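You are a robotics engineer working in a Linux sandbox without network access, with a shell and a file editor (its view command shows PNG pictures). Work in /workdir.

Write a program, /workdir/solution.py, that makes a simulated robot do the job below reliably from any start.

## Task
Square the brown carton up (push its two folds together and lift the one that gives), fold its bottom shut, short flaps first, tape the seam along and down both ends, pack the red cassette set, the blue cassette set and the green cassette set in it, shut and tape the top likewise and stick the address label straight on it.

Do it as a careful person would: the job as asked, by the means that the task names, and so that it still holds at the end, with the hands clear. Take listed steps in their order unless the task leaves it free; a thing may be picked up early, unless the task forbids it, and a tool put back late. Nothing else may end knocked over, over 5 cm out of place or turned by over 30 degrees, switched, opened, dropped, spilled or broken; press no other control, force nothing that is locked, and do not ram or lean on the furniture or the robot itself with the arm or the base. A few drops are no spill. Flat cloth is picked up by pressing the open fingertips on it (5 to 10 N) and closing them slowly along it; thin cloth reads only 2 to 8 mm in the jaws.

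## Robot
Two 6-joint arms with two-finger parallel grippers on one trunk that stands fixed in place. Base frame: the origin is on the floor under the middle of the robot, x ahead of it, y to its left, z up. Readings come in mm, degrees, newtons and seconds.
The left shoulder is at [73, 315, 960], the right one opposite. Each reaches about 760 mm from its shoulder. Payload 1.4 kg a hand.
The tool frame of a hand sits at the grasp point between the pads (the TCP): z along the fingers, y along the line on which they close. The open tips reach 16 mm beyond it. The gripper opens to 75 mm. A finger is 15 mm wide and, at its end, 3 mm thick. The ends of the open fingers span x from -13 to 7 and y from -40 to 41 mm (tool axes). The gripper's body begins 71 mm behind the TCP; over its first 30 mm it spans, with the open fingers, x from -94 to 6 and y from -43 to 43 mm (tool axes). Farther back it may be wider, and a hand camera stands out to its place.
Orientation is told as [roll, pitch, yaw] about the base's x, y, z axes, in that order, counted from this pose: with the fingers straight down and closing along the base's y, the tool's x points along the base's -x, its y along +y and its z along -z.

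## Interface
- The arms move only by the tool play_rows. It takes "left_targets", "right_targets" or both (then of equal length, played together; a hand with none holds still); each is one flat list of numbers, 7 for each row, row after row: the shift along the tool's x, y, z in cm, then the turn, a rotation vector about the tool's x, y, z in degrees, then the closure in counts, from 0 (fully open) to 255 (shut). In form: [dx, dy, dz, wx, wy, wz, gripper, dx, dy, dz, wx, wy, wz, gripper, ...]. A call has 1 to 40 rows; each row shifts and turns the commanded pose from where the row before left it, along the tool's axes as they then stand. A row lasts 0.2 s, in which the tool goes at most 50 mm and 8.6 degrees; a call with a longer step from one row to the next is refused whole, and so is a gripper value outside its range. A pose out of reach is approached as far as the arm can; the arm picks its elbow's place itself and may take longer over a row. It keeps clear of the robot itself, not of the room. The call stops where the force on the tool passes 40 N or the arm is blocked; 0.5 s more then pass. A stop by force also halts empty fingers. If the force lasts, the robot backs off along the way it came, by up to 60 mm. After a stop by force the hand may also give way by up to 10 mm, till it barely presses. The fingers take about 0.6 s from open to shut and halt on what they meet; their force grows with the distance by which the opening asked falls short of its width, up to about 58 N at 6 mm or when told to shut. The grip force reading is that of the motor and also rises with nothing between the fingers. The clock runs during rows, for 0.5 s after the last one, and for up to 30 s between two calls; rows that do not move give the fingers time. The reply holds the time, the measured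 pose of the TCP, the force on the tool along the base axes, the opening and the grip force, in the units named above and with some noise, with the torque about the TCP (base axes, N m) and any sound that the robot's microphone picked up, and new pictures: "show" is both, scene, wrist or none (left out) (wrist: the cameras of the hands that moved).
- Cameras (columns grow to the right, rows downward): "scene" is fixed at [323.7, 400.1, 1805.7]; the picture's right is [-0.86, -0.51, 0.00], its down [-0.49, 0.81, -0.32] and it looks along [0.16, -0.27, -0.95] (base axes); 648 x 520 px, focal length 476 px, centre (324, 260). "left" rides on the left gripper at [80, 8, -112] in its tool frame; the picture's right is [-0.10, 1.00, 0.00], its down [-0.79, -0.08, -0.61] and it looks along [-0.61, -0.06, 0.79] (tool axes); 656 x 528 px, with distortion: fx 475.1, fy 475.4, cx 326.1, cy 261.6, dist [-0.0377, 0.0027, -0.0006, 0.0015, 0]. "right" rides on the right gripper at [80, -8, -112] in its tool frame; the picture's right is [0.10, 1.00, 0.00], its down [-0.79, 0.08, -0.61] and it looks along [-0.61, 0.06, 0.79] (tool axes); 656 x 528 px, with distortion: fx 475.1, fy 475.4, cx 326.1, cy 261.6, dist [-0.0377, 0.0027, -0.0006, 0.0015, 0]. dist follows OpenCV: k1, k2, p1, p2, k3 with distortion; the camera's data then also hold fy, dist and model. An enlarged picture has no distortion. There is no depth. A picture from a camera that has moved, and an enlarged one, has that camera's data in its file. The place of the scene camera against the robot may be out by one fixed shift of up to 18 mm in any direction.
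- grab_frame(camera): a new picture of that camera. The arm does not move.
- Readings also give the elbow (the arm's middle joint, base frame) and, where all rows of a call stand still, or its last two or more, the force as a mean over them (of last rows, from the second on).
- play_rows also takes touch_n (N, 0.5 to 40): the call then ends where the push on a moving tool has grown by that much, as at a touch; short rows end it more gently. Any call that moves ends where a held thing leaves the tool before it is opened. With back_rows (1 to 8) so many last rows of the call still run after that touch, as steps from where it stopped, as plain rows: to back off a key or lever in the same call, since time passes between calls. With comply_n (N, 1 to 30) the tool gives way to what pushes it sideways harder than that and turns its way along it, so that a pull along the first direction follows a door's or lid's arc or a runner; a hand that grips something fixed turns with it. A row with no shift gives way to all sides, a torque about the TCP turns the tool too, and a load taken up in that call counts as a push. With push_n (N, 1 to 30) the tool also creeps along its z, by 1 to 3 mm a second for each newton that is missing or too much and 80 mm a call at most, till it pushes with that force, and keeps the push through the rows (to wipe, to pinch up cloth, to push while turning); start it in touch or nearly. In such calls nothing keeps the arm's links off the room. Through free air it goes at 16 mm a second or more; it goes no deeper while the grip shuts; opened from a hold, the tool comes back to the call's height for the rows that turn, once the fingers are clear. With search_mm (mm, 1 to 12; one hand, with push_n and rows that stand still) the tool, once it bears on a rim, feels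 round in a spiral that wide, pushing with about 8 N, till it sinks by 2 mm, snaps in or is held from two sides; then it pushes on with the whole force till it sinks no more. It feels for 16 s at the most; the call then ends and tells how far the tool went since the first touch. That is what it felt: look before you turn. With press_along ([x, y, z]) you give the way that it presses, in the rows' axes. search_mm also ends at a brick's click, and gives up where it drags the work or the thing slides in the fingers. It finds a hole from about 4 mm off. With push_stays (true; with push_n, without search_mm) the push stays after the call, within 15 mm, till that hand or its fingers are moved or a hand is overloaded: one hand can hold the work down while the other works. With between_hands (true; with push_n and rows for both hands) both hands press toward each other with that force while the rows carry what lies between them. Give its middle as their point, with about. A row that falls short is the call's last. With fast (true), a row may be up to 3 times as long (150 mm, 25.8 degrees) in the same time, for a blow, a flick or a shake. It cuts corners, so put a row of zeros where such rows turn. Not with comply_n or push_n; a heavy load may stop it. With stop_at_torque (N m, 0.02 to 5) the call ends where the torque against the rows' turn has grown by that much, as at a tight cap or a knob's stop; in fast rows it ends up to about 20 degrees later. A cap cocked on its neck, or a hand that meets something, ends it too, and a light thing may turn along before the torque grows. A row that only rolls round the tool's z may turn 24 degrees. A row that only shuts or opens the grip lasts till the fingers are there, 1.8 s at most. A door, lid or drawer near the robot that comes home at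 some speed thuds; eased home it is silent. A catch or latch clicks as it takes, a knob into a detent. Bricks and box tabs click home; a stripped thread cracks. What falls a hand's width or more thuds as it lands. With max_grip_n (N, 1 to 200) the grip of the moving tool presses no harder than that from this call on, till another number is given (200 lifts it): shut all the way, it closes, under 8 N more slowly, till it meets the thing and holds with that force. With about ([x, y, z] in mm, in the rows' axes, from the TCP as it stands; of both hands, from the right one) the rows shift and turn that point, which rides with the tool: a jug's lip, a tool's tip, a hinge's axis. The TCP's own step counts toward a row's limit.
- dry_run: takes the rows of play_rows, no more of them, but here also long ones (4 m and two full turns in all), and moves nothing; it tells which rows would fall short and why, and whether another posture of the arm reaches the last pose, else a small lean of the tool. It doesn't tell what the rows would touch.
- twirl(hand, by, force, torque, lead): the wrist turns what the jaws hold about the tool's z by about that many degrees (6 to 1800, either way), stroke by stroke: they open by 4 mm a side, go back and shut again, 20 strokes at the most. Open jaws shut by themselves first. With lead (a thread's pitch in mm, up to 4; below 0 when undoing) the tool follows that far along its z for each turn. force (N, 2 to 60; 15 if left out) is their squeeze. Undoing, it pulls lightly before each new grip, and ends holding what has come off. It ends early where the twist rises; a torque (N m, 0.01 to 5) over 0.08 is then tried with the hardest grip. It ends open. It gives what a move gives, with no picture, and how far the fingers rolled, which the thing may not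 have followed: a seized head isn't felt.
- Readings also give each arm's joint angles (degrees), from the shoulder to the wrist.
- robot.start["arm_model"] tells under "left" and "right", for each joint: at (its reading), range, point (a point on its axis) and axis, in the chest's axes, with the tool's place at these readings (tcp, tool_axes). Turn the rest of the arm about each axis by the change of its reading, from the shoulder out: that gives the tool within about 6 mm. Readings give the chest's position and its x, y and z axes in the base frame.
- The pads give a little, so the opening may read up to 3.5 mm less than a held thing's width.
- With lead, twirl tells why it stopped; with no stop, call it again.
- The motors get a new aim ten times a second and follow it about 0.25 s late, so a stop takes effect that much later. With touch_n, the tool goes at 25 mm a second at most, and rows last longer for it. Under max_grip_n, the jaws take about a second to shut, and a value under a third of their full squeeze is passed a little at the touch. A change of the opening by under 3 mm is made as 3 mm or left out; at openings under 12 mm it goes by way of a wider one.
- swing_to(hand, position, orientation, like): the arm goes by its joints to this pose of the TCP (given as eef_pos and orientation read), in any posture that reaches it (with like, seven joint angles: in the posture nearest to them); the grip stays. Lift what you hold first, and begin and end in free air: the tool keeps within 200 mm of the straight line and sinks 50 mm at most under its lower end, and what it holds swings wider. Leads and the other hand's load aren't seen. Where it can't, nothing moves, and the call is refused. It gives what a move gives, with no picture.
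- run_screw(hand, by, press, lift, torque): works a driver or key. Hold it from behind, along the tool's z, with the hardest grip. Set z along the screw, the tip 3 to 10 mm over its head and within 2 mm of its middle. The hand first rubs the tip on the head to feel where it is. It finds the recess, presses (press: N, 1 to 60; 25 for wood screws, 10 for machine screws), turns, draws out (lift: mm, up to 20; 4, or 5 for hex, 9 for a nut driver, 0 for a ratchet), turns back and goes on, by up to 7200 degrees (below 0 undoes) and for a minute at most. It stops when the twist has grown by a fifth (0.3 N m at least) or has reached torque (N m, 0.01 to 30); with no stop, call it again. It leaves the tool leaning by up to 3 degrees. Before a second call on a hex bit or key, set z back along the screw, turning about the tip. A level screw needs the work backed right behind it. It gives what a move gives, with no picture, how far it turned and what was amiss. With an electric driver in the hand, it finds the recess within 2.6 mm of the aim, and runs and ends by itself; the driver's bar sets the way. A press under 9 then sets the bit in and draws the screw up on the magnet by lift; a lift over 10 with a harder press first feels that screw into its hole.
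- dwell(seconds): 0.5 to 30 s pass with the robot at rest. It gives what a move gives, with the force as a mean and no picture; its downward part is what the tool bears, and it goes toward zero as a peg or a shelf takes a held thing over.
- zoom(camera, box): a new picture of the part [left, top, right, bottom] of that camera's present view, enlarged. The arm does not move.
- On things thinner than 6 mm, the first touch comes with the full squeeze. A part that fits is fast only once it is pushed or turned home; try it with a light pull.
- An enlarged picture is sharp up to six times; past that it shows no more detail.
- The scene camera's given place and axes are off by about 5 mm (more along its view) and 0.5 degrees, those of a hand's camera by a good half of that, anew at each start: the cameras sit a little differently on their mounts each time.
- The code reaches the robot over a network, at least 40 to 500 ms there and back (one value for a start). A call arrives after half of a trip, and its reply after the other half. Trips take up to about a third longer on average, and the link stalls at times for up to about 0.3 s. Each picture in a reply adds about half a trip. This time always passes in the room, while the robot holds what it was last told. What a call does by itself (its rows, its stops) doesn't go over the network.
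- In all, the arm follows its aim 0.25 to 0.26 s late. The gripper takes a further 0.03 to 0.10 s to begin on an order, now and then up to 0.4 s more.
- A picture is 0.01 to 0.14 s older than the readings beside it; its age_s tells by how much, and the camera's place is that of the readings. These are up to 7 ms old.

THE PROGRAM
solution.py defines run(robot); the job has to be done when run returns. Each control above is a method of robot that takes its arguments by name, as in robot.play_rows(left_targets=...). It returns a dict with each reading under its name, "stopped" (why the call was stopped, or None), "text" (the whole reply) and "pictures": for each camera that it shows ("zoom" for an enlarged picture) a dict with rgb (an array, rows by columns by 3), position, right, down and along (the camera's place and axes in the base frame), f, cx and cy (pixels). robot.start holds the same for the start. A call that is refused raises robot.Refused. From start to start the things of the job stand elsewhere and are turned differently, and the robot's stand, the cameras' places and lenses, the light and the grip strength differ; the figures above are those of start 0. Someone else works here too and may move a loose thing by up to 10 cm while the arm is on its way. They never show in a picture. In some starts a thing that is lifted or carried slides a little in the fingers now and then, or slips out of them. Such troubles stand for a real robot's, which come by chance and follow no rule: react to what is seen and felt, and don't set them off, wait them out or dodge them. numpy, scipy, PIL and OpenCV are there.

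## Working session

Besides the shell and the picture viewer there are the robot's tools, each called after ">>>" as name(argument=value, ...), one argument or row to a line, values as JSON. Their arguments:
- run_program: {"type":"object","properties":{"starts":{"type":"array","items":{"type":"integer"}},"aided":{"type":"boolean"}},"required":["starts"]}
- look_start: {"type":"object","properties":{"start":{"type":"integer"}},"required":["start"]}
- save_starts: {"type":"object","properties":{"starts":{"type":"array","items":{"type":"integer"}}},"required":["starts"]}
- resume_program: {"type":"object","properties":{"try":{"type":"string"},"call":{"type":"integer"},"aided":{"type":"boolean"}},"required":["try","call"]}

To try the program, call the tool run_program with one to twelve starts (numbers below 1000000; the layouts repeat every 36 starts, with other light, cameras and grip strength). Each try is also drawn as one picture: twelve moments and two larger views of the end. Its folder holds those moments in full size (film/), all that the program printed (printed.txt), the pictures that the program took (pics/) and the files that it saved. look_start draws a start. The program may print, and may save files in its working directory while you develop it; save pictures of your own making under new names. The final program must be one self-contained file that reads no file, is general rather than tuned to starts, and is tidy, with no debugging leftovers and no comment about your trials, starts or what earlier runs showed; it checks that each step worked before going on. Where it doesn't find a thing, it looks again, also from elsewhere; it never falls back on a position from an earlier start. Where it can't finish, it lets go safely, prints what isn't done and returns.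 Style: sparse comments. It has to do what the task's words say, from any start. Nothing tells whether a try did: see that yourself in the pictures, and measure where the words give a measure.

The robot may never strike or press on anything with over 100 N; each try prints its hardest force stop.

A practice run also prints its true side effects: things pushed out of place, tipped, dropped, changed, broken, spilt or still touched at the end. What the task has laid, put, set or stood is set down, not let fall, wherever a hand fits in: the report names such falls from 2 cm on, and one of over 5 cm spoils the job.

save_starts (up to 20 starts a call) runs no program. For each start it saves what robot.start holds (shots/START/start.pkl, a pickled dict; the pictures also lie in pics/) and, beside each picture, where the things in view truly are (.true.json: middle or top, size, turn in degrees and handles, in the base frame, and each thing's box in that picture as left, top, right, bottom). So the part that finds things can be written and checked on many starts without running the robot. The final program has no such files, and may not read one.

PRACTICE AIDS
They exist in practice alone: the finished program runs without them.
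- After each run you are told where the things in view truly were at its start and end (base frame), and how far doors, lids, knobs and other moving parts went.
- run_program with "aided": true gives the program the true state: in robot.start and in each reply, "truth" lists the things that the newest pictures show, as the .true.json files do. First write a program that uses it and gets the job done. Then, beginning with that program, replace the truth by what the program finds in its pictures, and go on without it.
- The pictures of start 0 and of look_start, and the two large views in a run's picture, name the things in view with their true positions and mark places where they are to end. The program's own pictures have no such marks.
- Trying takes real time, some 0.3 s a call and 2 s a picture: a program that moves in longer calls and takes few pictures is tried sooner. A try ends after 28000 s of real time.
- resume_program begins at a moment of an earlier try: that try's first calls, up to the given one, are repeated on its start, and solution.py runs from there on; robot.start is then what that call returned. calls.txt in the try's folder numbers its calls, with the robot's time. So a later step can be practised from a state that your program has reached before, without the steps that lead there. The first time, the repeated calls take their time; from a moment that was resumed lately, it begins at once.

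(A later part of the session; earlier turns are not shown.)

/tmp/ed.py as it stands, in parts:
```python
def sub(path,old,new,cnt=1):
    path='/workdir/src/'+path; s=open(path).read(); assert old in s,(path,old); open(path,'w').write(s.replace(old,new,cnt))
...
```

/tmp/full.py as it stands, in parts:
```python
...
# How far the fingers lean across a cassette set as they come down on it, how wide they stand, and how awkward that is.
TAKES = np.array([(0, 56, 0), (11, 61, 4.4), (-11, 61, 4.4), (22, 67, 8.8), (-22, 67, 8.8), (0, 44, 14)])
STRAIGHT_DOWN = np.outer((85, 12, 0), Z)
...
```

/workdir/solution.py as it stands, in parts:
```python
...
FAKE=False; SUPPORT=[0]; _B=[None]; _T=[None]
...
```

```bash
cd /workdir && sed -n 1,330p src/carry.py && cat src/pack.py
```

```text
# How far the fingers lean across a cassette set as they come down on it, how wide they stand, and how awkward that is.
TAKES = np.array([(0, 56, 0), (11, 61, 4.4), (-11, 61, 4.4), (22, 67, 8.8), (-22, 67, 8.8), (0, 44, 14), (31, 73, 20), (-31, 73, 20)])
STRAIGHT_DOWN = np.outer((85, 12, 0), Z)


def cassette_grips(shifts, tilts=(0, 7, 14, 25)):
    """The tool's poses in a cassette set's frame."""
    grips = list(itertools.product(shifts, sorted({*tilts, *(-t for t in tilts)}), (1, -1)))
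    return (np.array([vec(shift, 0, 26) for shift, _, _ in grips]),
            np.array([frame(vec(sin(tilt), 0, -cos(tilt)), Y * flip) for _, tilt, flip in grips]))


def leaning(grips, lean):
    """The grips with the fingers leaning across the set, which tilts into line with them as they close."""
    return grips[0] - vec(0, 14 * sin(lean), 17 * abs(sin(lean))), rot(X, lean) @ grips[1]


def from_above(thing, grips, way):
    ps = thing.middle + grips[0] @ thing.axes.T
    return ps[:, None] + way, repeated(thing.axes @ grips[1], len(way))


def putting_scores(a, goal, grips, way, obstacles):
    return a.score('left', *from_above(goal, grips, way), 46, obstacles, other=False)


def taking_scores(b, colour, grips):
    """For each way to come down and each grip. Taken both aslant and off its middle, a set may swing in the fingers."""
    way, around = np.outer((0, 30, 70), Z), b.blocks(colour)
    swings = 7 * np.outer(np.abs(TAKES[:, 0]) > 15, grips[0][:, 0] != 0)
    return np.array([b.a.score('left', *from_above(b.things[colour], leaning(grips, lean), way), width, around, other=False)
                     for lean, width, _ in TAKES]) - swings


def cassette_again(b, colour, views, least=0.58):
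    """A cassette set as it stands or lies now, first sought where it was; or None."""
    old, others, masked = b.things[colour], b.solids(colour), b.blocks('carton', 'feeder', *ORDER)
    yaw, found, best = bearing(upright(old).axes[:, 0]), None, least
    for form, anywhere in itertools.product((cassette, toppled, on_end), (False, True)):
        for guess in cassette_guesses(views, colour, form, others, masked) if anywhere else [(*old.middle[:2], yaw)]:
            k, support, _ = fit(lambda k: [form(*k)], (*guess, 0), (6, 6, 4, 1.5), views, colour, others, 6)
            if support > best and b.box.body().distance(form(*k).middle) > 0:
                found, best = form(*k[:2], yaw + wrap(k[2] - yaw, 180)), support + 0.05
            if best > 0.88:
                return found
    return found


def seek_cassette(b, colour):
    b.things[colour] = b.search(f'{colour} cassette set', lambda views: cassette_again(b, colour, views), b.things[colour].middle, ['left'])


def stays_put(b, colour):
    """With the left hand over a cassette set: finds it again and returns whether it is about as it was."""
    old = b.things[colour]
    now = cassette_again(b, colour, [b.e.hand('left'), b.e.scene(old.middle, 380)])
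    if now is None:
        seek_cassette(b, colour)
        return False
    b.things[colour] = now
    return norm(now.middle - old.middle) < 12 and norm(rotvec(old.axes.T @ now.axes)) < 10


def glance(b):
    """Notes where the cassette sets, the gun and the feeder are if the fixed camera shows them elsewhere."""
    views = [b.e.scene(vec(470, y, TABLE), 600) for y in (300, -300)]
    for colour in (c for c in ORDER if c in b.things):
        now = cassette_again(b, colour, views, 0.68)
        if now is not None and norm(now.middle - b.things[colour].middle) > 15:
            note('glance', colour, b.things[colour].middle, now.middle)
            b.things[colour] = now
            if now.axes[2, 2] < 0.5:
                seek_cassette(b, colour)
    for again, old, keep in ((gun_again, b.gun, b.set_gun), (label_again, b.label, b.set_label)):
        pose = again(b, views)
        if pose is not None and 15 < norm(pose[:2] - old[:2]) < 130:
            note('glance', old, pose)
            keep(pose)


def hold_cassette(a, grip):
    centres = (np.array(list(itertools.product((-42, 0, 42), (0,), (-20, 20)))) - grip[0]) @ grip[1]
    a.hold('left', np.column_stack([centres, np.full(6, 23)]), 1.7, -grip[0] @ grip[1])


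def lose_cassette(b, colour, grip):
    """Finds a set that has slipped out of the fingers, and whatever it may have struck."""
    a = b.a
    b.things[colour] = cassette(*a.point('left')[:2], bearing(a.pose('left')[1] @ grip[1][0]))
    a.hold('left', None)
    a.grip('left', 47)
    a.shift('left', Z * np.clip(TABLE + 160 - a.point('left')[2], 0, 100), speed=20)
    seek_cassette(b, colour)
    glance(b)


def scooping(thing, grip, side):
    """A toppled set all but fills the jaws: one finger goes down beside it and nudges it along while the other comes down."""
    finger, poses = vec(0, 37.5 * side * np.sign(grip[1][2, 1]), 16), []
    for beside, up, roll in ((12, 70, 22), (12, 6, 22), (-5, 6, 22), (-9, 6, 12), (-13, 6, 0), (-13, 0, 0)):
        R = rot(X, side * roll) @ grip[1]
        poses.append(holding((thing.middle, thing.axes), (grip[0] + grip[1] @ finger + vec(0, up, side * beside) - R @ finger, R)))
    return poses


def path_score(a, poses, around):
    return a.score('left', *(np.array([x]) for x in zip(*poses)), 75, around[1:], around[:1], False)[0]


def scooping_plan(b, thing, around):
    """The grip on a toppled set and the side it is scooped from; and their score."""
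    grips = [(vec(0, 3 + 16 * cos(tilt), 0), frame(vec(sin(tilt), -cos(tilt), 0), Z * flip)) for tilt in (0, 18, -18, 35, -35) for flip in (1, -1)]
    return first_good(itertools.product(grips, (1, -1)), [lambda option: path_score(b.a, scooping(thing, *option), around)], 5)


def righting_plan(b, colour, grip):
    """The poses by which the hand sets a scooped set down nearly upright and draws its finger out from under it."""
    thing, around = b.things[colour], b.blocks(colour)
    places, outlines = parking_places(b, floor_taken([b.things['carton']]))
    places = sorted(itertools.compress(places, gap(outlines, around[1:]) > 45), key=lambda p: norm(p.middle - thing.middle))

    def way(place, roll):
        p, R = holding((place.middle, place.axes @ rot(X, 17) @ rot(Y, roll)), grip)
        return [(p + Z * 60, R), (p + Z * 2, R), (p + Z * 2 - unit(R[:, 2] * (1, 1, 0)) * 55, R)]

    def room_beyond(poses):
        fallen = vec(*(poses[1][0] + 1.2 * (poses[1][0] - poses[2][0]))[:2], TABLE + 20, 0)
        return min(inside(b.table, fallen), gap(fallen[None], around[1:])) - 55

    ways = (way(turned, roll) for place in places[::3] for turned in either_way(place) for roll in (0, 180))
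    return first_good(ways, [room_beyond, lambda poses: path_score(b.a, poses, around)], 2.5)


def drag_cassette(b, colour):
    """Presses on a set that cannot be gripped where it is and slides it toward open table."""
    a, thing, around = b.a, b.things[colour], b.blocks(colour)
    rim, top, leans = outline(thing), thing.middle + Z * upright(thing).size[2] / 2, hands(range(0, 360, 30), (10, 25, 40, 55), range(-90, 91, 45))

    def merit(d):
        rims = rim + np.outer((0, 0.2, 0.4, 0.7, 1), (*d, 0))[:, None]
        room = np.minimum(gap(rims, around[1:]), inside(b.table, rims).min(-1) + 15)
        return min(room[-1], 90) - abs(norm((top + d - FOOT['left'])[:2]) - 390) / 2 - 20 * max(0, min(room[0], 12) - room.min())

    def plan(d, side):
        tips = top + np.outer((0, 0, 0.5, 1, 1), d) + np.outer((45, 0, 0, 0, 45), Z)
        scores, ps, Rs = tip_plan(a, side, tips, leans, around, [])
        return best_path((np.minimum(scores, 6) - 2 * Rs[:, 0, 2, 2], ps, Rs))

    shifts = sorted((far * heading(yaw) for far in (60, 120) for yaw in range(0, 360, 20)), key=merit, reverse=True)[:6]
    (d, side), score = first_good(itertools.product(shifts, SIDES), [lambda option: plan(*option)[0]], 4)
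    note('drag', colour, side, top, d, score)
    if score < 0:
        raise Trouble(f'the {colour} cassette set is out of reach')
    _, ps, Rs = plan(d, side)
    a.closure[side] = 255
    a.reach(side, ps[0], Rs[0], b.blocks())
    touch = a.feel(side, -Z, 58)
    if touch is not None and touch[2] < top[2] + 18:
        start = a.pose(side)[0]
        a.play({side: [braced(side, start + d * t, Rs[0], -Z * 6) for t in np.linspace(0, 1, 22)]})
        b.things[colour] = Block(thing.middle + d, thing.axes, thing.size)
    a.move(side, a.pose(side)[0] + Z * 50, Rs[0], speed=10)
    a.park('right', b.blocks())
    seek_cassette(b, colour)


def right_cassette(b, colour):
    """Stands a toppled cassette set on its long edge again, or at least brings it nearer to that."""
    a, ((grip, side), taking) = b.a, scooping_plan(b, b.things[colour], b.blocks(colour))
    way, putting = righting_plan(b, colour, grip) if taking >= 0 else (None, -np.inf)
    note('right', colour, taking, putting, grip[1][:, 2], way and way[1][0])
    if putting < -2:
        return drag_cassette(b, colour)
    a.closure['left'] = 0
    a.reach('left', *scooping(b.things[colour], grip, side)[0], b.blocks())
    a.level('left')
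    if not stays_put(b, colour):
        return None
    poses = scooping(b.things[colour], grip, side)
    a.move('left', *poses[0])
    a.play({'left': through(poses[:2], 12) + through(poses[1:], 3, 2.5)})
    if not 66 < a.grip('left', 0, max_grip_n=14) < 74:
        a.grip('left', 75)
        a.move('left', *poses[0], speed=10)
        return seek_cassette(b, colour)
    hold_cassette(a, grip)
    try:
        a.shift('left', Z * 35, speed=10)
        a.travel('left', *way[0], b.blocks(colour))
        a.level('left')
        a.move('left', way[1][0] + Z * 14, speed=8)
        a.feel('left', -Z, 30, 3)
    except Slipped:
        return lose_cassette(b, colour, grip)
    a.hold('left', None)
    b.things[colour] = cassette(*a.point('left')[:2], bearing(way[1][1] @ grip[1][0]))
    a.grip('left', 75)
    a.shift('left', -Z * 3, speed=2)
    a.shift('left', way[2][0] - way[1][0], speed=4)
    a.shift('left', Z * 40)
    return seek_cassette(b, colour)


def pick_cassette(b, colour, goals, way, obstacles, grips):
    """Grips a cassette set so that it can be set down at one of the goals; returns that goal and the grip, or None."""
    a, putting = b.a, np.array([putting_scores(b.a, g, grips, way, obstacles) for g in goals])[:, None]
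    awkward = 6 * np.abs(grips[1][:, 0, 2]) + np.abs(grips[0][:, 0]) / 6 + TAKES[:, 2:]
    for _ in range(10):
        thing = b.things[colour] = max(either_way(b.things[colour]), key=lambda way: way.axes[:, 2] @ (FOOT['left'] - way.middle))
        if abs(thing.axes[2, 1]) > 0.5:
            right_cassette(b, colour)
            continue
        scores = np.minimum(taking_scores(b, colour, grips) - 2, putting)
        table = np.minimum(scores, 7) * 3 - awkward - 0.3 * np.arange(len(goals))[:, None, None]
        g, i, k = np.unravel_index(np.argmax(table), table.shape)
        note('pick', colour, g, TAKES[i], grips[0][k], grips[1][k][:, 2], scores[g, i, k], goals[g].middle[:2])
        if scores[g, i, k] < -1:
            return None
        grip, (lean, width, _) = (grips[0][k], grips[1][k]), TAKES[i]
        p, R = holding((thing.middle, thing.axes), leaning(grip, lean))
        a.closure['left'] = counts(width)
        a.reach('left', p + Z * 70, R, b.blocks())
        if not stays_put(b, colour):
            continue
        p, R = holding((b.things[colour].middle, b.things[colour].axes), leaning(grip, lean))
        a.move('left', p + Z * 45, R)
        if width < 50:
            a.level('left')
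        if not a.move('left', p, speed=12) and 30 < a.grip('left', 0, max_grip_n=14) < 42 + abs(lean) / 1.5:
            hold_cassette(a, grip)
            return goals[g], grip
        a.grip('left', width)
        a.move('left', p + Z * 70, R)
        seek_cassette(b, colour)
    raise Trouble(f'the {colour} cassette set could not be gripped')


def lower_cassette(b, colour, stops, ready):
    """Takes the held set down by the stops; returns whether it got there, and else lifts it out again."""
    a = b.a
    a.travel('left', *stops[0], b.blocks(colour), margin=26)
    a.level('left')
    if not ready():
        return False
    stopped = a.play({'left': through(stops[:-1], 16) + glide(stops[-2], (stops[-1][0] - Z * 2, stops[-1][1]), 4)})
    note('put', a.lag('left'), a.opening('left'), a.reply['left_grasp_force'])
    if a.opening('left') < 20:
        raise Slipped('the cassette set has left the fingers')
    left = stops[-1][0] - a.pose('left')[0]
    if norm(left) < 14 or not stopped and norm(left[:2]) < 8 and norm(left) < 19:
        return True
    a.play({'left': through([a.pose('left')] + [stop for stop in stops[::-1] if stop[0][2] > a.pose('left')[0][2]], 16)})
    return False


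def set_aside(b, colour, grip):
    """Lowers the held set onto free table near where it stood."""
    a, home, around = b.a, b.things[colour], b.blocks(colour)
    places, outlines = parking_places(b, floor_taken([b.things['carton']]))
    places = sorted(itertools.compress(places, gap(outlines, around[1:]) > 30), key=lambda p: norm(p.middle - home.middle))
    fits = lambda place: putting_scores(a, place, (grip[0][None], grip[1][None]), STRAIGHT_DOWN, around)[0]
    b.things[colour] = place = first_good((turned for p in (home, *places) for turned in either_way(p)), [fits], 4)[0]
    p, R = holding((place.middle, place.axes), grip)
    a.travel('left', p + STRAIGHT_DOWN[0], R, around)
    a.move('left', p + Z * 35, speed=12)
    a.feel('left', -Z, 45, 4)


def move_cassette(b, colour, goals, way, obstacles, grips, ready=lambda: True):
    """Carries a cassette set to one of the goals, to which way leads down; returns False if no grip serves.

    If the goal is not ready or free, the set is put aside."""
    a = b.a
    for _ in range(4):
        picked = pick_cassette(b, colour, goals, way, obstacles, grips)
        if picked is None:
            return False
        goal, grip = picked
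        p, R = holding((goal.middle, goal.axes), grip)
        stops = [(p + offset, R) for offset in way]
        try:
            a.shift('left', Z * 35, speed=10)
            there = lower_cassette(b, colour, stops, ready)
            if not there:
                set_aside(b, colour, grip)
        except Slipped:
            lose_cassette(b, colour, grip)
            continue
        a.hold('left', None)
        a.grip('left', 47)
        if not there:
            a.shift('left', Z * 85, speed=22)
            raise Trouble(f'the place for the {colour} cassette set is not free')
        a.play({'left': through(stops[::-1], 22)})
        b.things[colour] = goal
        return True
    raise Trouble(f'the {colour} cassette set keeps slipping')


def floor_taken(blocks, plans=()):
    """The cells of the table that the blocks take, and the hands where their plans bring them as low as a cassette set."""
    taken = np.any([block.distance(GROUND + Z * (block.middle[2] - TABLE)) < 0 for block in blocks], 0).astype(np.uint8)
    for plan in plans:
        for side, path in plan.items():
            balls = arm_balls(side, inverse(side, *path)[0], 48).reshape(-1, 4)
            for *centre, radius in balls[balls[:, 2] - balls[:, 3] < TABLE + CASSETTE[2] + 12]:
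                cv2.circle(taken, [int(i) for i in cells(vec(*centre))[::-1]], int(radius / CELL + 0.5), 1, -1)
    return taken > 0


def cells(points):
    index = np.clip(np.rint((points - GROUND[0, 0])[..., :2] / CELL).astype(int), 0, np.subtract(GROUND.shape[:2], 1))
    return index[..., 0], index[..., 1]


def room_from(taken, outlines):
    return ndimage.distance_transform_edt(~taken, CELL)[cells(outlines[..., :3])].min(-1)


def parking_places(b, taken):
    """Free places at which the left hand can set a cassette set down and pick it up again, and their outlines."""
    grid = itertools.product(np.arange(b.table[0] + 32, 660, 20), np.arange(-100, 780, 20), range(0, 180, 30))
    places = [cassette(*pose) for pose in grid]
    outlines, reach = np.array([outline(p) for p in places]), np.array([p.middle - FOOT['left'] for p in places]) * (1, 1, 0)
    radial = np.abs((unit(reach) * [p.axes[:, 0] for p in places]).sum(1))
    free = ((room_from(taken, outlines) > 22) & (gap(outlines, b.blocks(*ORDER)[1:]) > 36) & (inside(b.table, outlines, (12, 18)).min(-1) > 0)
            & (norm(reach) > 235) & (norm(reach) < 475 + 55 * radial))
    return [p for p, ok in zip(places, free) if ok], outlines[free]


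SLOTS, SHIFTS = (51, 0, -51), (-28, -18, 18, 28)


def slots(box, along):
    """A cassette set standing across the carton, either way round."""
    return either_way(cassette(*box.at(along, 0, 0)[:2], bearing(box.axes[:, 1]), 5))


def way_in(box, along):
    """Down between the flaps at the carton's near end, then over to the slot."""
    back = box.axes[:, 0] * min(0, -45 - along)
    return np.array([back + Z * 178, back + Z * 130, back + Z * 85, Z * 80, Z * 45, Z * 12, Z * 0])


def packing_score(a, box, blocks):
    grips = cassette_grips(SHIFTS)
    return min(putting_scores(a, slots(box, along)[0], grips, way_in(box, along), blocks + box.plates()).max() for along in SLOTS)


def in_box(b, colour, views):
    """The area of that colour that the views show inside the carton; None if it is too small for a cassette set."""
    within_walls = b.box.body(False).distance(GROUND + Z * 50) < -6
    area = max(np.nansum(plan_of([view], colour, 76, b.box.plates())[within_walls]) * CELL ** 2 for view in views)
    note('packed', colour, area, [(t['centre'], t['yaw'], t['tilt']) for t in thing('cassette set')])
    return area if area > 900 or FAKE else None


def pack(b):
    a = b.a
    packable = lambda box: packing_score(a, box, b.blocks('carton', *ORDER)) + 2
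    for colour, along in list(zip(ORDER, SLOTS))[len(b.packed):]:
        if packable(b.box) < 2.5:
            carry_box(b, best_carry(b, near(b.turning + (-15, 25, 0)), 0, packable))
        a.park('right', b.blocks())
        for _ in range(3):
            if move_cassette(b, colour, slots(b.box, along), way_in(b.box, along), b.blocks('carton', *ORDER) + b.box.plates(),
                             cassette_grips(SHIFTS), lambda: not b.box_moved(['left'])):
                break
            clear_away(b, floor_taken([Block(b.box.middle, b.box.axes, (280, 230, 9))]), also=[colour])
        else:
            raise Trouble(f'the {colour} cassette set is out of reach')
        b.see_box((6, 3, 0.5, 3))
        if in_box(b, colour, [b.e.scene(b.box.middle), b.e.hand('left')]) is None:
            b.search(f'{colour} cassette set', lambda views: in_box(b, colour, views), b.box.middle + Z * 30)
        del b.things[colour]
        b.packed.append(colour)
```

```bash
cd /workdir && python3 - <<'E'
from ed import *
sub('src/carry.py', ", (0, 44, 14), (31, 73, 20), (-31, 73, 20)])", ", (0, 44, 14)])")
E
sed -n 1,3p src/carry.py; SPY=0 ./mk3.sh 14 - && cp solution.py /tmp/full.py && (SOL=/tmp/full.py OMP_NUM_THREADS=1 timeout 400 python3 fake.py 14 2>&1 | tail -4 & SOL=/tmp/full.py OMP_NUM_THREADS=1 timeout 400 python3 fake.py 24 2>&1 | tail -4; wait); python3 strip.py; wc solution.py
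```

```text
# How far the fingers lean across a cassette set as they come down on it, how wide they stand, and how awkward that is.
TAKES = np.array([(0, 56, 0), (11, 61, 4.4), (-11, 61, 4.4), (22, 67, 8.8), (-22, 67, 8.8), (0, 44, 14), (31, 73, 20), (-31, 73, 20)])
STRAIGHT_DOWN = np.outer((85, 12, 0), Z)
>> 14 lay the gun back
DONE

14 ok 56s cpu 844s sim 0 !!
>> 14 lay the gun back
DONE

24 ok 110s cpu 810s sim 0 !!
unused: []
undefined: {'FAKE'}
3113 lines, longest 162
  3112  20558 154282 solution.py
Traceback (most recent call last):
  File "<stdin>", line 2, in <module>
  File "/workdir/ed.py", line 2, in sub
    path='/workdir/src/'+path; s=open(path).read(); assert old in s,(path,old); open(path,'w').write(s.replace(old,new,cnt))
                                 ~~~~^^^^^^
FileNotFoundError: [Errno 2] No such file or directory: '/workdir/src/src/carry.py'
```

```bash
cd /workdir && python3 - <<'E'
from ed import *
sub('carry.py', ", (0, 44, 14), (31, 73, 20), (-31, 73, 20)])", ", (0, 44, 14)])")
E
sed -n 2p src/carry.py; cat strip.py; grep -n "FAKE" solution.py; grep -n FAKE src/{kin,space,cam,calib,box,see,find,motion,eyes,bench,carry,flat,erect,shut,tape,turn,pack,label,main}.py
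```

```text
TAKES = np.array([(0, 56, 0), (11, 61, 4.4), (-11, 61, 4.4), (22, 67, 8.8), (-22, 67, 8.8), (0, 44, 14)])
# builds the clean solution from src/ -> argv[1] (default solution.py)
import ast,re,sys
P="kin space cam calib box see find motion eyes bench carry flat erect shut tape turn pack label main".split()
text='\n\n\n'.join(open(f'/workdir/src/{p}.py').read().strip('\n') for p in P)+'\n'
text=open('/workdir/src/head.txt').read()+text
text=text.replace('FAKE or ','').replace(' and not FAKE','')
def debug(n):
    if isinstance(n,ast.Expr) and isinstance(n.value,ast.Call) and getattr(n.value.func,'id','') in('note','spy','gspy','lspy'): return True
    if isinstance(n,ast.If) and all(map(debug,n.body)) and not n.orelse: return True
    return isinstance(n,ast.Assign) and isinstance(n.targets[0],ast.Subscript) and getattr(n.targets[0].value,'id','')=='SUPPORT'
lines=text.split('\n'); drop=set(); keep=set()
for n in ast.walk(ast.parse(text)):
    if isinstance(n,ast.stmt) and debug(n): drop|=set(range(n.lineno-1,n.end_lineno))
    elif isinstance(n,ast.stmt) and not hasattr(n,'body'): keep|=set(range(n.lineno-1,n.end_lineno))
assert not drop&keep,[lines[i] for i in drop&keep]
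lines=[l for i,l in enumerate(lines) if i not in drop]; text='\n'.join(lines); tree=ast.parse(text); edits=[]
for f in ast.walk(tree):
    if isinstance(f,ast.FunctionDef):
        names=[n for n in ast.walk(f) if isinstance(n,ast.Name)]; loaded={n.id for n in names if isinstance(n.ctx,ast.Load)}
        for n in names:
            if isinstance(n.ctx,ast.Store) and n.id not in loaded and n.id!='_': edits.append(n)
        for x in f.args.args:
            if x.arg not in loaded and x.arg!='self': print('unused arg',f.name,x.arg)
for n in sorted(set(edits),key=lambda n:(n.lineno,-n.col_offset)):
    l=lines[n.lineno-1]; lines[n.lineno-1]=l[:n.col_offset]+'_'+l[n.end_col_offset:]
    if lines[n.lineno-1].strip().startswith('_ ='): print('dead',lines[n.lineno-1])
text='\n'.join(lines); tree=ast.parse(text)
used={n.id for n in ast.walk(tree) if isinstance(n,ast.Name) and isinstance(n.ctx,ast.Load)}|{n.attr for n in ast.walk(tree) if isinstance(n,ast.Attribute)}
defs=[n.name for n in ast.walk(tree) if isinstance(n,(ast.FunctionDef,ast.ClassDef))]+[x.id for n in tree.body if isinstance(n,ast.Assign) for x in ast.walk(n.targets[0]) if isinstance(x,ast.Name)]
defs+=[(x.asname or x.name) for n in tree.body if isinstance(n,(ast.Import,ast.ImportFrom)) for x in n.names]
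print('unused:',[d for d in defs if d not in used and d not in('run','__init__')])
import builtins
stored={n.id for n in ast.walk(tree) if isinstance(n,ast.Name) and not isinstance(n.ctx,ast.Load)}|{n.arg for n in ast.walk(tree) if isinstance(n,ast.arg)}|set(defs)|{n.name for n in ast.walk(tree) if isinstance(n,ast.ExceptHandler)}
print('undefined:',{n.id for n in ast.walk(tree) if isinstance(n,ast.Name)}-stored-set(dir(builtins)))
open(sys.argv[1] if len(sys.argv)>1 else '/workdir/solution.py','w').write(text); print(len(lines),'lines, longest',max(map(len,lines)))
2771:    return area if area > 900 or FAKE else None
src/tape.py:308:    return FAKE or not np.any(np.less(seen, 0.05))
src/pack.py:25:    return area if area > 900 or FAKE else None
src/label.py:103:    return best_fit(lambda k: [label_sheet(*k)], [b.label], (3, 3, 2), [view], 'paper', (), 4, least=0.7) is not None and not FAKE
```

```bash
cd /workdir && python3 - <<'E'
from ed import *
sub('pack.py', "area if area > 900 or FAKE else None", "area if FAKE or area > 900 else None")
E
python3 strip.py && python3 -m py_compile solution.py && grep -nE "note\(|spy|truth|FAKE|SUPPORT|pickle|open\(" solution.py | head; sed -n 1,30p solution.py; cat src/main.py
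```

```text
unused: []
undefined: set()
3113 lines, longest 162
"""Squares a flat carton up, folds and tapes its bottom, packs three cassette sets, shuts and tapes its top and labels it.

Lengths are in millimetres, angles in degrees and forces in newtons, in the robot's base frame unless said otherwise."""
import itertools
import re

import cv2
import numpy as np
from scipy import linalg, ndimage, sparse
from scipy.optimize import least_squares
from scipy.spatial.transform import Rotation as Rot

X, Y, Z = np.eye(3)
SIDES = ('left', 'right')
OTHER = {'left': 'right', 'right': 'left'}
SIGN = {'left': -1.0, 'right': 1.0}
DOWN = np.diag([-1.0, 1.0, -1.0])
AHEAD = np.array([[0, 0, 1.0], [0, 1, 0], [-1, 0, 0]])
LIMITS = np.array([[-148, 173], [-88, 118], [2, 175], [-88, 88], [2, 178], [-118, 118]], float)
UPPER, FORE, FORE_ANGLE = 264.0, np.hypot(245, 60), np.arctan2(60, 245)
TIP = np.array([0, 0, 16.0])
TABLE = 740.0
STIFFNESS = np.array([360, 400, 400, 14, 13.5, 14])
FLEX = np.array([0, 0.12, 0, 0.42, 0.7, 0.5])
HAND_WEIGHT = 9.0 * Z, np.array([-30, 0, -100.0])
READ_FOOT = {side: np.array([60, -300 * SIGN[side], 960]) for side in SIDES}
FOOT_AXES = Rot.from_euler('y', -0.55, degrees=True).as_matrix()
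# The survey corrects these: where each arm's foot truly is, and the error of each joint's reading.
FOOT = dict(READ_FOOT)
ZERO = {side: np.zeros(6) for side in SIDES}
def work_spot(b, height, under):
    """Where the standing carton is best folded and taped."""
    a, blocks = b.a, b.blocks('carton', *ORDER)
    places = sorted(itertools.product(range(410, 561, 15), range(-150, 101, 20), range(-55, -14, 5)),
                    key=lambda p: norm(vec(p[0] - 485, p[1] + 50, (p[2] + 40) * 4)))

    def room(box):
        rim = outline(Block((*box.middle[:2], TABLE + 30), box.axes, box.body().size))
        return min(inside(b.table, rim).min() - 10, gap(rim, blocks[1:]) - 25)

    spot, score = first_good((Carton((x, y, TABLE + height), yaw, under=[under] * 4) for x, y, yaw in places),
                             (room, lambda box: 9 - gun_hindrance(b, box), lambda box: taping_plan(a, box, b.blocks('carton', 'gun', *ORDER))[0],
                              lambda box: first_plan(a, box, blocks)[0] + 4,
                              lambda box: straddle_plan(a, box, blocks)[0] + 1, lambda box: pressing_plan(a, box, blocks)[0] + 1,
                              lambda box: squaring_plan(a, tube_track(box.but(shear=76), box, 140, box), blocks)[0] + 3 if under == 0 else 8), 8)
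    note('spot', score, place_of(spot))
    return spot


def find_things(b):
    b.take_stock()
    b.spot, b.turning = work_spot(b, 119, 0), turning_place(b)
    b.standing = standing_place(b)
    b.opening = opening_place(b)


def shut_top(b):
    b.spot = work_spot(b, 50, 90)
    shut(b)


STEPS = (('survey the table', Bench.get_bearings), ('find the things', find_things), ('make room', make_room),
         ('open the carton', open_carton), ('stand it up', stand_up), ('square it', square), ('fold the bottom shut', shut),
         ('tape the bottom', tape), ('lay the gun back', tidy_gun), ('turn it over', turn_over), ('pack it', pack),
         ('fold the top shut', shut_top), ('tape the top', tape), ('stick the label on', stick_label), ('lay the gun back', tidy_gun))


def let_go(b):
    """Sets down what the hands hold, except the label, takes them off the carton and parks them."""
    a = b.a
    sides = SIDES if b.label_held is None else ['left']
    for side in sides:
        if side == 'right' and a.weight[side] is not None:
            a.shift(side, Z * 60)
            put_gun_back(b)
        if a.load[side] is not None:
            a.feel(side, -Z, 220)
            a.hold(side, None)
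        a.move(side, *a.pose(side))
        if a.point(side)[2] < TABLE + 250:
            a.grip(side, min(75, a.opening(side) + 12))
            a.shift(side, Z * 20 - a.aim[side][1][:, 2] * 60, speed=12)
    for side in sides:
        a.park(side, b.blocks())


def look_again(b):
    if b.opening is None:
        return
    if is_lying(b.box):
        see_lying(b, b.box.shear, 2, 30, 60)
    else:
        see_flaps(b)
    glance(b)


def attempt(b, *actions):
    """Does the actions in turn; returns what went wrong, or None."""
    try:
        for action in actions:
            action(b)
    except Exception as trouble:
        note('TROUBLE', repr(trouble), ' '.join(f.name for f in traceback.extract_tb(trouble.__traceback__)[1:]))
        return trouble
    return None


def run(robot):
    b = Bench(robot)
    for i, (name, step) in enumerate(STEPS):
        print(f'{b.a.reply["time"]:.0f} s: {name}')
        trouble = attempt(b, step)
        for last in (False, False, True):
            if trouble is None:
                break
            if last or isinstance(trouble, Slipped):
                b.label_held = None
            attempt(b, let_go)
            if last:
                print(f'Stopped because {trouble}. Not done: ' + '; '.join(left for left, _ in STEPS[i:]))
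                return
            print(f'Trying again because {trouble}.')
            trouble = attempt(b, look_again, step)
    print('The carton is packed, taped and labelled.')
```

```bash
cd /workdir && cp solution.py /tmp/sol_097.py && rm -rf /tmp/src_097 && cp -r src /tmp/src_097
```

```text
(no output)
```

>>> run_program(
  starts=[168,169,170,171,172,173,174,175,176,177,178,179],
)

```text
start 168: the program ran to its end; ended at 1302 s after 750 calls; force stops 0; side effects: none; picture: runs/097_start168/film.png
truly, at the start (base frame, mm): brown carton middle [349.0, 130.0, 742.0], turned -71.0 degrees; cassette set middle [541.0, 336.0, 776.0], turned 108.0 degrees; brown carton inside top [309.0, 117.0, 813.0], turned -71.0 degrees; cassette set middle [379.0, 317.0, 776.0], turned -24.0 degrees; cassette set middle [406.0, 455.0, 776.0], turned 62.0 degrees; address label middle [361.0, -273.0, 815.0], turned -92.0 degrees; brown carton back bottom flap middle [314.0, -29.0, 751.0], turned to 0.0 degrees (shut 90.0, open 0.0); brown carton back wall middle [394.0, -2.0, 751.0], turned to 178.0 degrees (shut 90.0, open 0.0); brown carton front bottom flap middle [270.0, 104.0, 742.0], turned to 0.0 degrees (shut 90.0, open 0.0); brown carton left bottom flap middle [264.0, 134.0, 748.0], turned to 0.0 degrees (shut 90.0, open 0.0); brown carton left wall middle [339.0, 159.0, 748.0], turned to 2.0 degrees (shut 90.0, open 0.0); brown carton back top flap middle [473.0, 25.0, 751.0], turned to 0.0 degrees (shut 90.0, open 0.0); brown carton front top flap middle [429.0, 157.0, 742.0], turned to 0.0 degrees (shut 90.0, open 0.0); brown carton left top flap middle [415.0, 184.0, 748.0], turned to 0.0 degrees (shut 90.0, open 0.0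); label feeder middle [387.0, -274.0, 777.0], turned -92.0 degrees
truly, at the end (base frame, mm): brown carton middle [532.0, 120.0, 790.0], turned -30.0 degrees; address label middle [487.0, 35.0, 840.0], turned -120.0 degrees; brown carton left top flap middle [439.0, 91.0, 834.0], turned to 89.8 degrees (shut 90.0, open 0.0); brown carton front top flap middle [514.0, 89.0, 838.0], turned to 90.1 degrees (shut 90.0, open 0.0); brown carton back top flap middle [478.0, 26.0, 838.0], turned to 90.2 degrees (shut 90.0, open 0.0); brown carton left wall middle [408.0, 109.0, 790.0], turned to 89.4 degrees (shut 90.0, open 0.0); brown carton right top flap middle [553.0, 24.0, 834.0], turned to 89.8 degrees (shut 90.0, open 0.0); brown carton back wall middle [460.0, -5.0, 790.0], turned to 90.6 degrees (shut 90.0, open 0.0); brown carton front bottom flap middle [514.0, 89.0, 742.0], turned to 90.0 degrees (shut 90.0, open 0.0); brown carton right wall middle [584.0, 6.0, 790.0], turned to 89.4 degrees (shut 90.0, open 0.0); label feeder middle [387.0, -274.0, 777.0], turned -92.0 degrees
truly, parts that move: brown carton back bottom flap turns from 90 (shut) to 0 (open) degrees: 0 at the start, -15.1 to 90.4 on the way, 90 at the end; brown carton back wall turns from 90 (shut) to 0 (open) degrees: 178 at the start, 60.6 to 178 on the way, 90.6 at the end; brown carton front bottom flap turns from 90 (shut) to 0 (open) degrees: 0 at the start, 0 to 90.3 on the way, 90 at the end; brown carton left bottom flap turns from 90 (shut) to 0 (open) degrees: 0 at the start, 0 to 99.8 on the way, 89.7 at the end; brown carton left wall turns from 90 (shut) to 0 (open) degrees: 2 at the start, 2 to 119.4 on the way, 89.4 at the end; brown carton back top flap turns from 90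 (shut) to 0 (open) degrees: 0 at the start, -1.3 to 90.4 on the way, 90.2 at the end; brown carton front top flap turns from 90 (shut) to 0 (open) degrees: 0 at the start, -1.6 to 90.2 on the way, 90.1 at the end; brown carton left top flap turns from 90 (shut) to 0 (open) degrees: 0 at the start, -2.7 to 101 on the way, 89.8 at the end
0 s: survey the table
131 s: find the things
131 s: make room
303 s: open the carton
420 s: stand it up
460 s: square it
497 s: fold the bottom shut
565 s: tape the bottom
701 s: lay the gun back
701 s: turn it over
814 s: pack it
942 s: fold the top shut
1055 s: tape the top
1190 s: stick the label on
1302 s: lay the gun back
The carton is packed, taped and labelled.

start 169: the program ran to its end; ended at 1410 s after 714 calls; force stops 0; side effects: none; picture: runs/097_start169/film.png
truly, at the start (base frame, mm): brown carton middle [490.0, 52.0, 742.0], turned -92.0 degrees; cassette set middle [382.0, 279.0, 776.0], turned -84.0 degrees; brown carton inside top [448.0, 54.0, 813.0], turned -92.0 degrees; cassette set middle [552.0, 309.0, 776.0], turned 20.0 degrees; cassette set middle [572.0, 446.0, 776.0], turned 102.0 degrees; address label middle [381.0, -296.0, 815.0], turned -113.0 degrees; brown carton back bottom flap middle [401.0, -85.0, 751.0], turned to 0.0 degrees (shut 90.0, open 0.0); brown carton right bottom flap middle [403.0, -115.0, 744.0], turned to -0.0 degrees (shut 90.0, open 0.0); brown carton front bottom flap middle [406.0, 55.0, 742.0], turned to 0.0 degrees (shut 90.0, open 0.0); brown carton left bottom flap middle [411.0, 85.0, 748.0], turned to 0.0 degrees (shut 90.0, open 0.0); brown carton back wall middle [484.0, -88.0, 751.0], turned to 178.0 degrees (shut 90.0, open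 0.0); brown carton left wall middle [491.0, 82.0, 748.0], turned to 2.0 degrees (shut 90.0, open 0.0); label feeder middle [405.0, -306.0, 777.0], turned -113.0 degrees; brown carton back top flap middle [568.0, -91.0, 751.0], turned to 0.0 degrees (shut 90.0, open 0.0); brown carton front top flap middle [573.0, 49.0, 742.0], turned to 0.0 degrees (shut 90.0, open 0.0); brown carton left top flap middle [571.0, 79.0, 748.0], turned to 0.0 degrees (shut 90.0, open 0.0)
truly, at the end (base frame, mm): brown carton middle [444.0, -99.0, 790.0], turned 138.0 degrees; address label middle [475.0, -67.0, 840.0], turned -133.0 degrees; brown carton right top flap middle [442.0, 1.0, 834.0], turned to 89.9 degrees (shut 90.0, open 0.0); brown carton front top flap middle [468.0, -73.0, 838.0], turned to 90.2 degrees (shut 90.0, open 0.0); brown carton back top flap middle [512.0, -16.0, 838.0], turned to 90.1 degrees (shut 90.0, open 0.0); brown carton right wall middle [415.0, 24.0, 790.0], turned to 87.4 degrees (shut 90.0, open 0.0); brown carton left top flap middle [538.0, -90.0, 834.0], turned to 89.9 degrees (shut 90.0, open 0.0); brown carton back wall middle [536.0, 11.0, 790.0], turned to 92.6 degrees (shut 90.0, open 0.0); brown carton right bottom flap middle [442.0, 1.0, 745.0], turned to 89.7 degrees (shut 90.0, open 0.0); brown carton left wall middle [565.0, -113.0, 790.0], turned to 87.4 degrees (shut 90.0, open 0.0); label feeder middle [405.0, -306.0, 777.0], turned -113.0 degrees
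truly, parts that move: brown carton back bottom flap turns from 90 (shut) to 0 (open) degrees: 0 at the start, -17.1 to 90.3 on the way, 90 at the end; brown carton right bottom flap turns from 90 (shut) to 0 (open) degrees: -0 at the start, -0.1 to 98.8 on the way, 89.7 at the end; brown carton front bottom flap turns from 90 (shut) to 0 (open) degrees: 0 at the start, -0.4 to 90.4 on the way, 90 at the end; brown carton left bottom flap turns from 90 (shut) to 0 (open) degrees: 0 at the start, -1.3 to 100.4 on the way, 89.7 at the end; brown carton back wall turns from 90 (shut) to 0 (open) degrees: 178 at the start, 62.3 to 178 on the way, 92.6 at the end; brown carton left wall turns from 90 (shut) to 0 (open) degrees: 2 at the start, 2 to 117.7 on the way, 87.4 at the end; brown carton back top flap turns from 90 (shut) to 0 (open) degrees: 0 at the start, -1.1 to 90.1 on the way, 90.1 at the end; brown carton front top flap turns from 90 (shut) to 0 (open) degrees: 0 at the start, -0.9 to 90.4 on the way, 90.2 at the end
0 s: survey the table
156 s: find the things
156 s: make room
340 s: open the carton
489 s: stand it up
532 s: square it
572 s: fold the bottom shut
643 s: tape the bottom
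775 s: lay the gun back
775 s: turn it over
908 s: pack it
1050 s: fold the top shut
1152 s: tape the top
1279 s: stick the label on
1410 s: lay the gun back
The carton is packed, taped and labelled.

start 170: the program ran to its end; ended at 1772 s after 766 calls; force stops 0; side effects: none; picture: runs/097_start170/film.png
truly, at the start (base frame, mm): brown carton middle [440.0, 122.0, 742.0], turned -80.0 degrees; cassette set middle [503.0, 311.0, 776.0], turned 6.0 degrees; brown carton inside top [398.0, 115.0, 813.0], turned -80.0 degrees; cassette set middle [369.0, 325.0, 776.0], turned -115.0 degrees; cassette set middle [516.0, 554.0, 776.0], turned 154.0 degrees; address label middle [337.0, -248.0, 815.0], turned -87.0 degrees; brown carton back bottom flap middle [381.0, -30.0, 751.0], turned to 0.0 degrees (shut 90.0, open 0.0); brown carton front bottom flap middle [357.0, 108.0, 742.0], turned to 0.0 degrees (shut 90.0, open 0.0); brown carton left bottom flap middle [356.0, 138.0, 748.0], turned to 0.0 degrees (shut 90.0, open 0.0); brown carton back wall middle [463.0, -16.0, 751.0], turned to 178.0 degrees (shut 90.0, open 0.0); brown carton left wall middle [435.0, 152.0, 748.0], turned to 2.0 degrees (shut 90.0, open 0.0); label feeder middle [363.0, -247.0, 777.0], turned -87.0 degrees; brown carton back top flap middle [546.0, -2.0, 751.0], turned to 0.0 degrees (shut 90.0, open 0.0); brown carton front top flap middle [522.0, 136.0, 742.0], turned to 0.0 degrees (shut 90.0, open 0.0); brown carton left top flap middle [514.0, 165.0, 748.0], turned to 0.0 degrees (shut 90.0, open 0.0)
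truly, at the end (base frame, mm): brown carton middle [424.0, -44.0, 790.0], turned 143.0 degrees; address label middle [456.0, -11.0, 840.0], turned -127.0 degrees; brown carton right top flap middle [413.0, 53.0, 834.0], turned to 89.9 degrees (shut 90.0, open 0.0); brown carton front top flap middle [445.0, -16.0, 838.0], turned to 90.2 degrees (shut 90.0, open 0.0); brown carton back top flap middle [487.0, 43.0, 838.0], turned to 90.2 degrees (shut 90.0, open 0.0); brown carton right wall middle [385.0, 75.0, 790.0], turned to 89.4 degrees (shut 90.0, open 0.0); brown carton left top flap middle [519.0, -27.0, 834.0], turned to 89.9 degrees (shut 90.0, open 0.0); brown carton back wall middle [509.0, 71.0, 790.0], turned to 90.6 degrees (shut 90.0, open 0.0); brown carton left wall middle [548.0, -48.0, 790.0], turned to 89.4 degrees (shut 90.0, open 0.0); label feeder middle [363.0, -247.0, 777.0], turned -87.0 degrees; red tape gun middle [546.0, -280.0, 769.0], turned -112.0 degrees
truly, parts that move: brown carton back bottom flap turns from 90 (shut) to 0 (open) degrees: 0 at the start, -13.7 to 90.3 on the way, 90 at the end; brown carton front bottom flap turns from 90 (shut) to 0 (open) degrees: 0 at the start, -1.1 to 90.3 on the way, 90 at the end; brown carton left bottom flap turns from 90 (shut) to 0 (open) degrees: 0 at the start, -1.5 to 99.7 on the way, 89.7 at the end; brown carton back wall turns from 90 (shut) to 0 (open) degrees: 178 at the start, 59.4 to 178 on the way, 90.6 at the end; brown carton left wall turns from 90 (shut) to 0 (open) degrees: 2 at the start, 2 to 120.6 on the way, 89.4 at the end; brown carton back top flap turns from 90 (shut) to 0 (open) degrees: 0 at the start, -1.4 to 90.3 on the way, 90.2 at the end; brown carton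 front top flap turns from 90 (shut) to 0 (open) degrees: 0 at the start, -0.6 to 90.3 on the way, 90.2 at the end; brown carton left top flap turns from 90 (shut) to 0 (open) degrees: 0 at the start, 0 to 96.5 on the way, 89.9 at the end
0 s: survey the table
196 s: find the things
196 s: make room
367 s: open the carton
541 s: stand it up
595 s: square it
642 s: fold the bottom shut
728 s: tape the bottom
881 s: lay the gun back
881 s: turn it over
1027 s: pack it
1326 s: fold the top shut
1450 s: tape the top
1595 s: stick the label on
1770 s: lay the gun back
The carton is packed, taped and labelled.

start 171: the program ran to its end; ended at 1347 s after 698 calls; force stops 0; side effects: none; picture: runs/097_start171/film.png
truly, at the start (base frame, mm): brown carton middle [354.0, 116.0, 742.0], turned -89.0 degrees; cassette set middle [425.0, 267.0, 776.0], turned -2.0 degrees; brown carton inside top [312.0, 116.0, 813.0], turned -89.0 degrees; cassette set middle [276.0, 290.0, 776.0], turned 156.0 degrees; cassette set middle [395.0, 423.0, 776.0], turned -52.0 degrees; address label middle [273.0, -213.0, 815.0], turned -106.0 degrees; brown carton back bottom flap middle [272.0, -25.0, 751.0], turned to 0.0 degrees (shut 90.0, open 0.0); brown carton back wall middle [356.0, -24.0, 751.0], turned to 178.0 degrees (shut 90.0, open 0.0); brown carton front bottom flap middle [271.0, 115.0, 742.0], turned to 0.0 degrees (shut 90.0, open 0.0); brown carton left bottom flap middle [274.0, 146.0, 748.0], turned to 0.0 degrees (shut 90.0, open 0.0); brown carton left wall middle [354.0, 147.0, 748.0], turned to 2.0 degrees (shut 90.0, open 0.0); brown carton back top flap middle [440.0, -22.0, 751.0], turned to 0.0 degrees (shut 90.0, open 0.0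); brown carton front top flap middle [438.0, 117.0, 742.0], turned to 0.0 degrees (shut 90.0, open 0.0); brown carton left top flap middle [434.0, 147.0, 748.0], turned to 0.0 degrees (shut 90.0, open 0.0); label feeder middle [298.0, -220.0, 777.0], turned -106.0 degrees
truly, at the end (base frame, mm): brown carton middle [545.0, 32.0, 790.0], turned -37.0 degrees; address label middle [490.0, -45.0, 840.0], turned -127.0 degrees; brown carton left top flap middle [452.0, 14.0, 834.0], turned to 89.9 degrees (shut 90.0, open 0.0); brown carton front top flap middle [523.0, 4.0, 838.0], turned to 90.2 degrees (shut 90.0, open 0.0); brown carton back top flap middle [484.0, -57.0, 838.0], turned to 90.2 degrees (shut 90.0, open 0.0); brown carton right top flap middle [555.0, -68.0, 834.0], turned to 89.9 degrees (shut 90.0, open 0.0); brown carton left wall middle [422.0, 35.0, 790.0], turned to 87.7 degrees (shut 90.0, open 0.0); brown carton back wall middle [462.0, -85.0, 790.0], turned to 92.3 degrees (shut 90.0, open 0.0); brown carton right wall middle [585.0, -88.0, 790.0], turned to 87.7 degrees (shut 90.0, open 0.0); leaflet middle [728.0, 153.0, 873.0], turned -74.0 degrees; label feeder middle [298.0, -220.0, 777.0], turned -106.0 degrees; red tape gun middle [514.0, -335.0, 769.0], turned -103.0 degrees
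truly, parts that move: brown carton back bottom flap turns from 90 (shut) to 0 (open) degrees: 0 at the start, -16.2 to 90.4 on the way, 90 at the end; brown carton back wall turns from 90 (shut) to 0 (open) degrees: 178 at the start, 59.7 to 178 on the way, 92.3 at the end; brown carton front bottom flap turns from 90 (shut) to 0 (open) degrees: 0 at the start, -0.5 to 90.3 on the way, 90 at the end; brown carton left bottom flap turns from 90 (shut) to 0 (open) degrees: 0 at the start, 0 to 97.4 on the way, 89.7 at the end; brown carton left wall turns from 90 (shut) to 0 (open) degrees: 2 at the start, 2 to 120.3 on the way, 87.7 at the end; brown carton back top flap turns from 90 (shut) to 0 (open) degrees: 0 at the start, 0 to 90.4 on the way, 90.2 at the end; brown carton front top flap turns from 90 (shut) to 0 (open) degrees: 0 at the start, -0.1 to 90.3 on the way, 90.2 at the end; brown carton left top flap turns from 90 (shut) to 0 (open) degrees: 0 at the start, -3 to 100.1 on the way, 89.9 at the end
0 s: survey the table
154 s: find the things
154 s: make room
322 s: open the carton
459 s: stand it up
501 s: square it
540 s: fold the bottom shut
611 s: tape the bottom
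738 s: lay the gun back
738 s: turn it over
864 s: pack it
1008 s: fold the top shut
1112 s: tape the top
1237 s: stick the label on
1346 s: lay the gun back
The carton is packed, taped and labelled.

start 172: the program ran to its end; ended at 2626 s after 1408 calls; force stops 0; side effects: none; picture: runs/097_start172/film.png
truly, at the start (base frame, mm): brown carton middle [326.0, 65.0, 742.0], turned -73.0 degrees; cassette set middle [435.0, 303.0, 776.0], turned 23.0 degrees; brown carton inside top [285.0, 53.0, 813.0], turned -73.0 degrees; cassette set middle [272.0, 329.0, 776.0], turned 89.0 degrees; cassette set middle [454.0, 444.0, 776.0], turned -175.0 degrees; address label middle [285.0, -341.0, 815.0], turned -76.0 degrees; brown carton back bottom flap middle [285.0, -93.0, 751.0], turned to 0.0 degrees (shut 90.0, open 0.0); brown carton front bottom flap middle [245.0, 41.0, 742.0], turned to 0.0 degrees (shut 90.0, open 0.0); brown carton left bottom flap middle [240.0, 71.0, 748.0], turned to 0.0 degrees (shut 90.0, open 0.0); brown carton back wall middle [365.0, -69.0, 751.0], turned to 178.0 degrees (shut 90.0, open 0.0); brown carton left wall middle [317.0, 94.0, 748.0], turned to 2.0 degrees (shut 90.0, open 0.0); brown carton back top flap middle [446.0, -45.0, 751.0], turned to 0.0 degrees (shut 90.0, open 0.0); brown carton front top flap middle [406.0, 89.0, 742.0], turned to 0.0 degrees (shut 90.0, open 0.0); brown carton left top flap middle [394.0, 117.0, 748.0], turned to 0.0 degrees (shut 90.0, open 0.0); label feeder middle [311.0, -335.0, 777.0], turned -76.0 degrees; leaflet middle [691.0, 40.0, 873.0], turned -91.0 degrees
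truly, at the end (base frame, mm): brown carton middle [400.0, -70.0, 790.0], turned 129.0 degrees; address label middle [285.0, -341.0, 815.0], turned -76.0 degrees; label feeder middle [311.0, -335.0, 777.0], turned -76.0 degrees; red tape gun middle [506.0, -314.0, 769.0], turned -82.0 degrees
truly, parts that move: brown carton back bottom flap turns from 90 (shut) to 0 (open) degrees: 0 at the start, -21.1 to 90.3 on the way, 90 at the end; brown carton front bottom flap turns from 90 (shut) to 0 (open) degrees: 0 at the start, -1.5 to 90.4 on the way, 90 at the end; brown carton left bottom flap turns from 90 (shut) to 0 (open) degrees: 0 at the start, -1.5 to 100.1 on the way, 89.7 at the end; brown carton back wall turns from 90 (shut) to 0 (open) degrees: 178 at the start, 59.7 to 178 on the way, 91 at the end; brown carton left wall turns from 90 (shut) to 0 (open) degrees: 2 at the start, 2 to 120.3 on the way, 89 at the end; brown carton back top flap turns from 90 (shut) to 0 (open) degrees: 0 at the start, -2.8 to 90.3 on the way, 90.3 at the end; brown carton front top flap turns from 90 (shut) to 0 (open) degrees: 0 at the start, -1.4 to 90.4 on the way, 90.3 at the end; brown carton left top flap turns from 90 (shut) to 0 (open) degrees: 0 at the start, -1.3 to 95.3 on the way, 90 at the end
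0 s: survey the table
148 s: find the things
148 s: make room
335 s: open the carton
471 s: stand it up
540 s: square it
613 s: fold the bottom shut
682 s: tape the bottom
805 s: lay the gun back
805 s: turn it over
885 s: pack it
1198 s: fold the top shut
1306 s: tape the top
Trying again because the seam does not get taped.
Trying again because the seam does not get taped.
Stopped because the seam does not get taped. Not done: tape the top; stick the label on; lay the gun back

start 173: the program ran to its end; ended at 1156 s after 554 calls; force stops 0; side effects: none; picture: runs/097_start173/film.png
truly, at the start (base frame, mm): brown carton middle [427.0, 121.0, 742.0], turned -98.0 degrees; cassette set middle [362.0, 287.0, 776.0], turned 1.0 degrees; brown carton inside top [386.0, 126.0, 813.0], turned -98.0 degrees; cassette set middle [529.0, 328.0, 776.0], turned 172.0 degrees; cassette set middle [355.0, 428.0, 776.0], turned 33.0 degrees; address label middle [295.0, -292.0, 815.0], turned -102.0 degrees; label feeder middle [320.0, -297.0, 777.0], turned -102.0 degrees; brown carton left bottom flap middle [352.0, 161.0, 748.0], turned to 0.0 degrees (shut 90.0, open 0.0); brown carton front bottom flap middle [344.0, 132.0, 742.0], turned to 0.0 degrees (shut 90.0, open 0.0); brown carton left wall middle [431.0, 150.0, 748.0], turned to 2.0 degrees (shut 90.0, open 0.0); red tape gun middle [533.0, -402.0, 769.0], turned -64.0 degrees; brown carton left top flap middle [511.0, 140.0, 748.0], turned to 0.0 degrees (shut 90.0, open 0.0); brown carton front top flap middle [510.0, 109.0, 742.0], turned to 0.0 degrees (shut 90.0, open 0.0); brown carton back bottom flap middle [325.0, -6.0, 751.0], turned to 0.0 degrees (shut 90.0, open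 0.0); brown carton right wall middle [404.0, -48.0, 744.0], turned to 2.0 degrees (shut 90.0, open 0.0); brown carton back wall middle [408.0, -18.0, 751.0], turned to 178.0 degrees (shut 90.0, open 0.0)
truly, at the end (base frame, mm): brown carton middle [515.0, -45.0, 859.0], turned 130.0 degrees; cassette set middle [306.0, 484.0, 776.0], turned 30.0 degrees; brown carton inside top [460.0, -91.0, 901.0], turned 130.0 degrees; cassette set middle [561.0, 462.0, 776.0], turned 180.0 degrees; cassette set middle [355.0, 428.0, 776.0], turned 33.0 degrees; address label middle [295.0, -292.0, 815.0], turned -102.0 degrees; label feeder middle [320.0, -297.0, 777.0], turned -102.0 degrees; brown carton back bottom flap middle [404.0, -137.0, 943.0], turned to -1.0 degrees (shut 90.0, open 0.0); red tape gun middle [533.0, -402.0, 769.0], turned -64.0 degrees; brown carton back wall middle [405.0, -137.0, 859.0], turned to 90.8 degrees (shut 90.0, open 0.0); brown carton left bottom flap middle [514.0, -154.0, 934.0], turned to 31.0 degrees (shut 90.0, open 0.0)
truly, parts that move: brown carton left bottom flap turns from 90 (shut) to 0 (open) degrees: 0 at the start, 0 to 57 on the way, 31 at the end; brown carton front bottom flap turns from 90 (shut) to 0 (open) degrees: 0 at the start, -1.4 to 1 on the way, -0.1 at the end; brown carton left wall turns from 90 (shut) to 0 (open) degrees: 2 at the start, 2 to 118.4 on the way, 89.2 at the end; brown carton left top flap turns from 90 (shut) to 0 (open) degrees: 0 at the start, -1.1 to 1.5 on the way, 0.9 at the end; brown carton front top flap turns from 90 (shut) to 0 (open) degrees: 0 at the start, -1.4 to 4 on the way, 1 at the end; brown carton back bottom flap turns from 90 (shut) to 0 (open) degrees: 0 at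 the start, -13.9 to 1 on the way, -1 at the end; brown carton right wall turns from 90 (shut) to 0 (open) degrees: 2 at the start, 2 to 118.4 on the way, 89.2 at the end; brown carton back wall turns from 90 (shut) to 0 (open) degrees: 178 at the start, 61.6 to 178 on the way, 90.8 at the end
0 s: survey the table
153 s: find the things
153 s: make room
293 s: open the carton
431 s: stand it up
475 s: square it
515 s: fold the bottom shut
Trying again because the carton is not to be seen.
Trying again because the carton is not to be seen.
Stopped because the carton is not to be seen. Not done: fold the bottom shut; tape the bottom; lay the gun back; turn it over; pack it; fold the top shut; tape the top; stick the label on; lay the gun back

start 174: the program ran to its end; ended at 1661 s after 894 calls; force stops 0; side effects: none; picture: runs/097_start174/film.png
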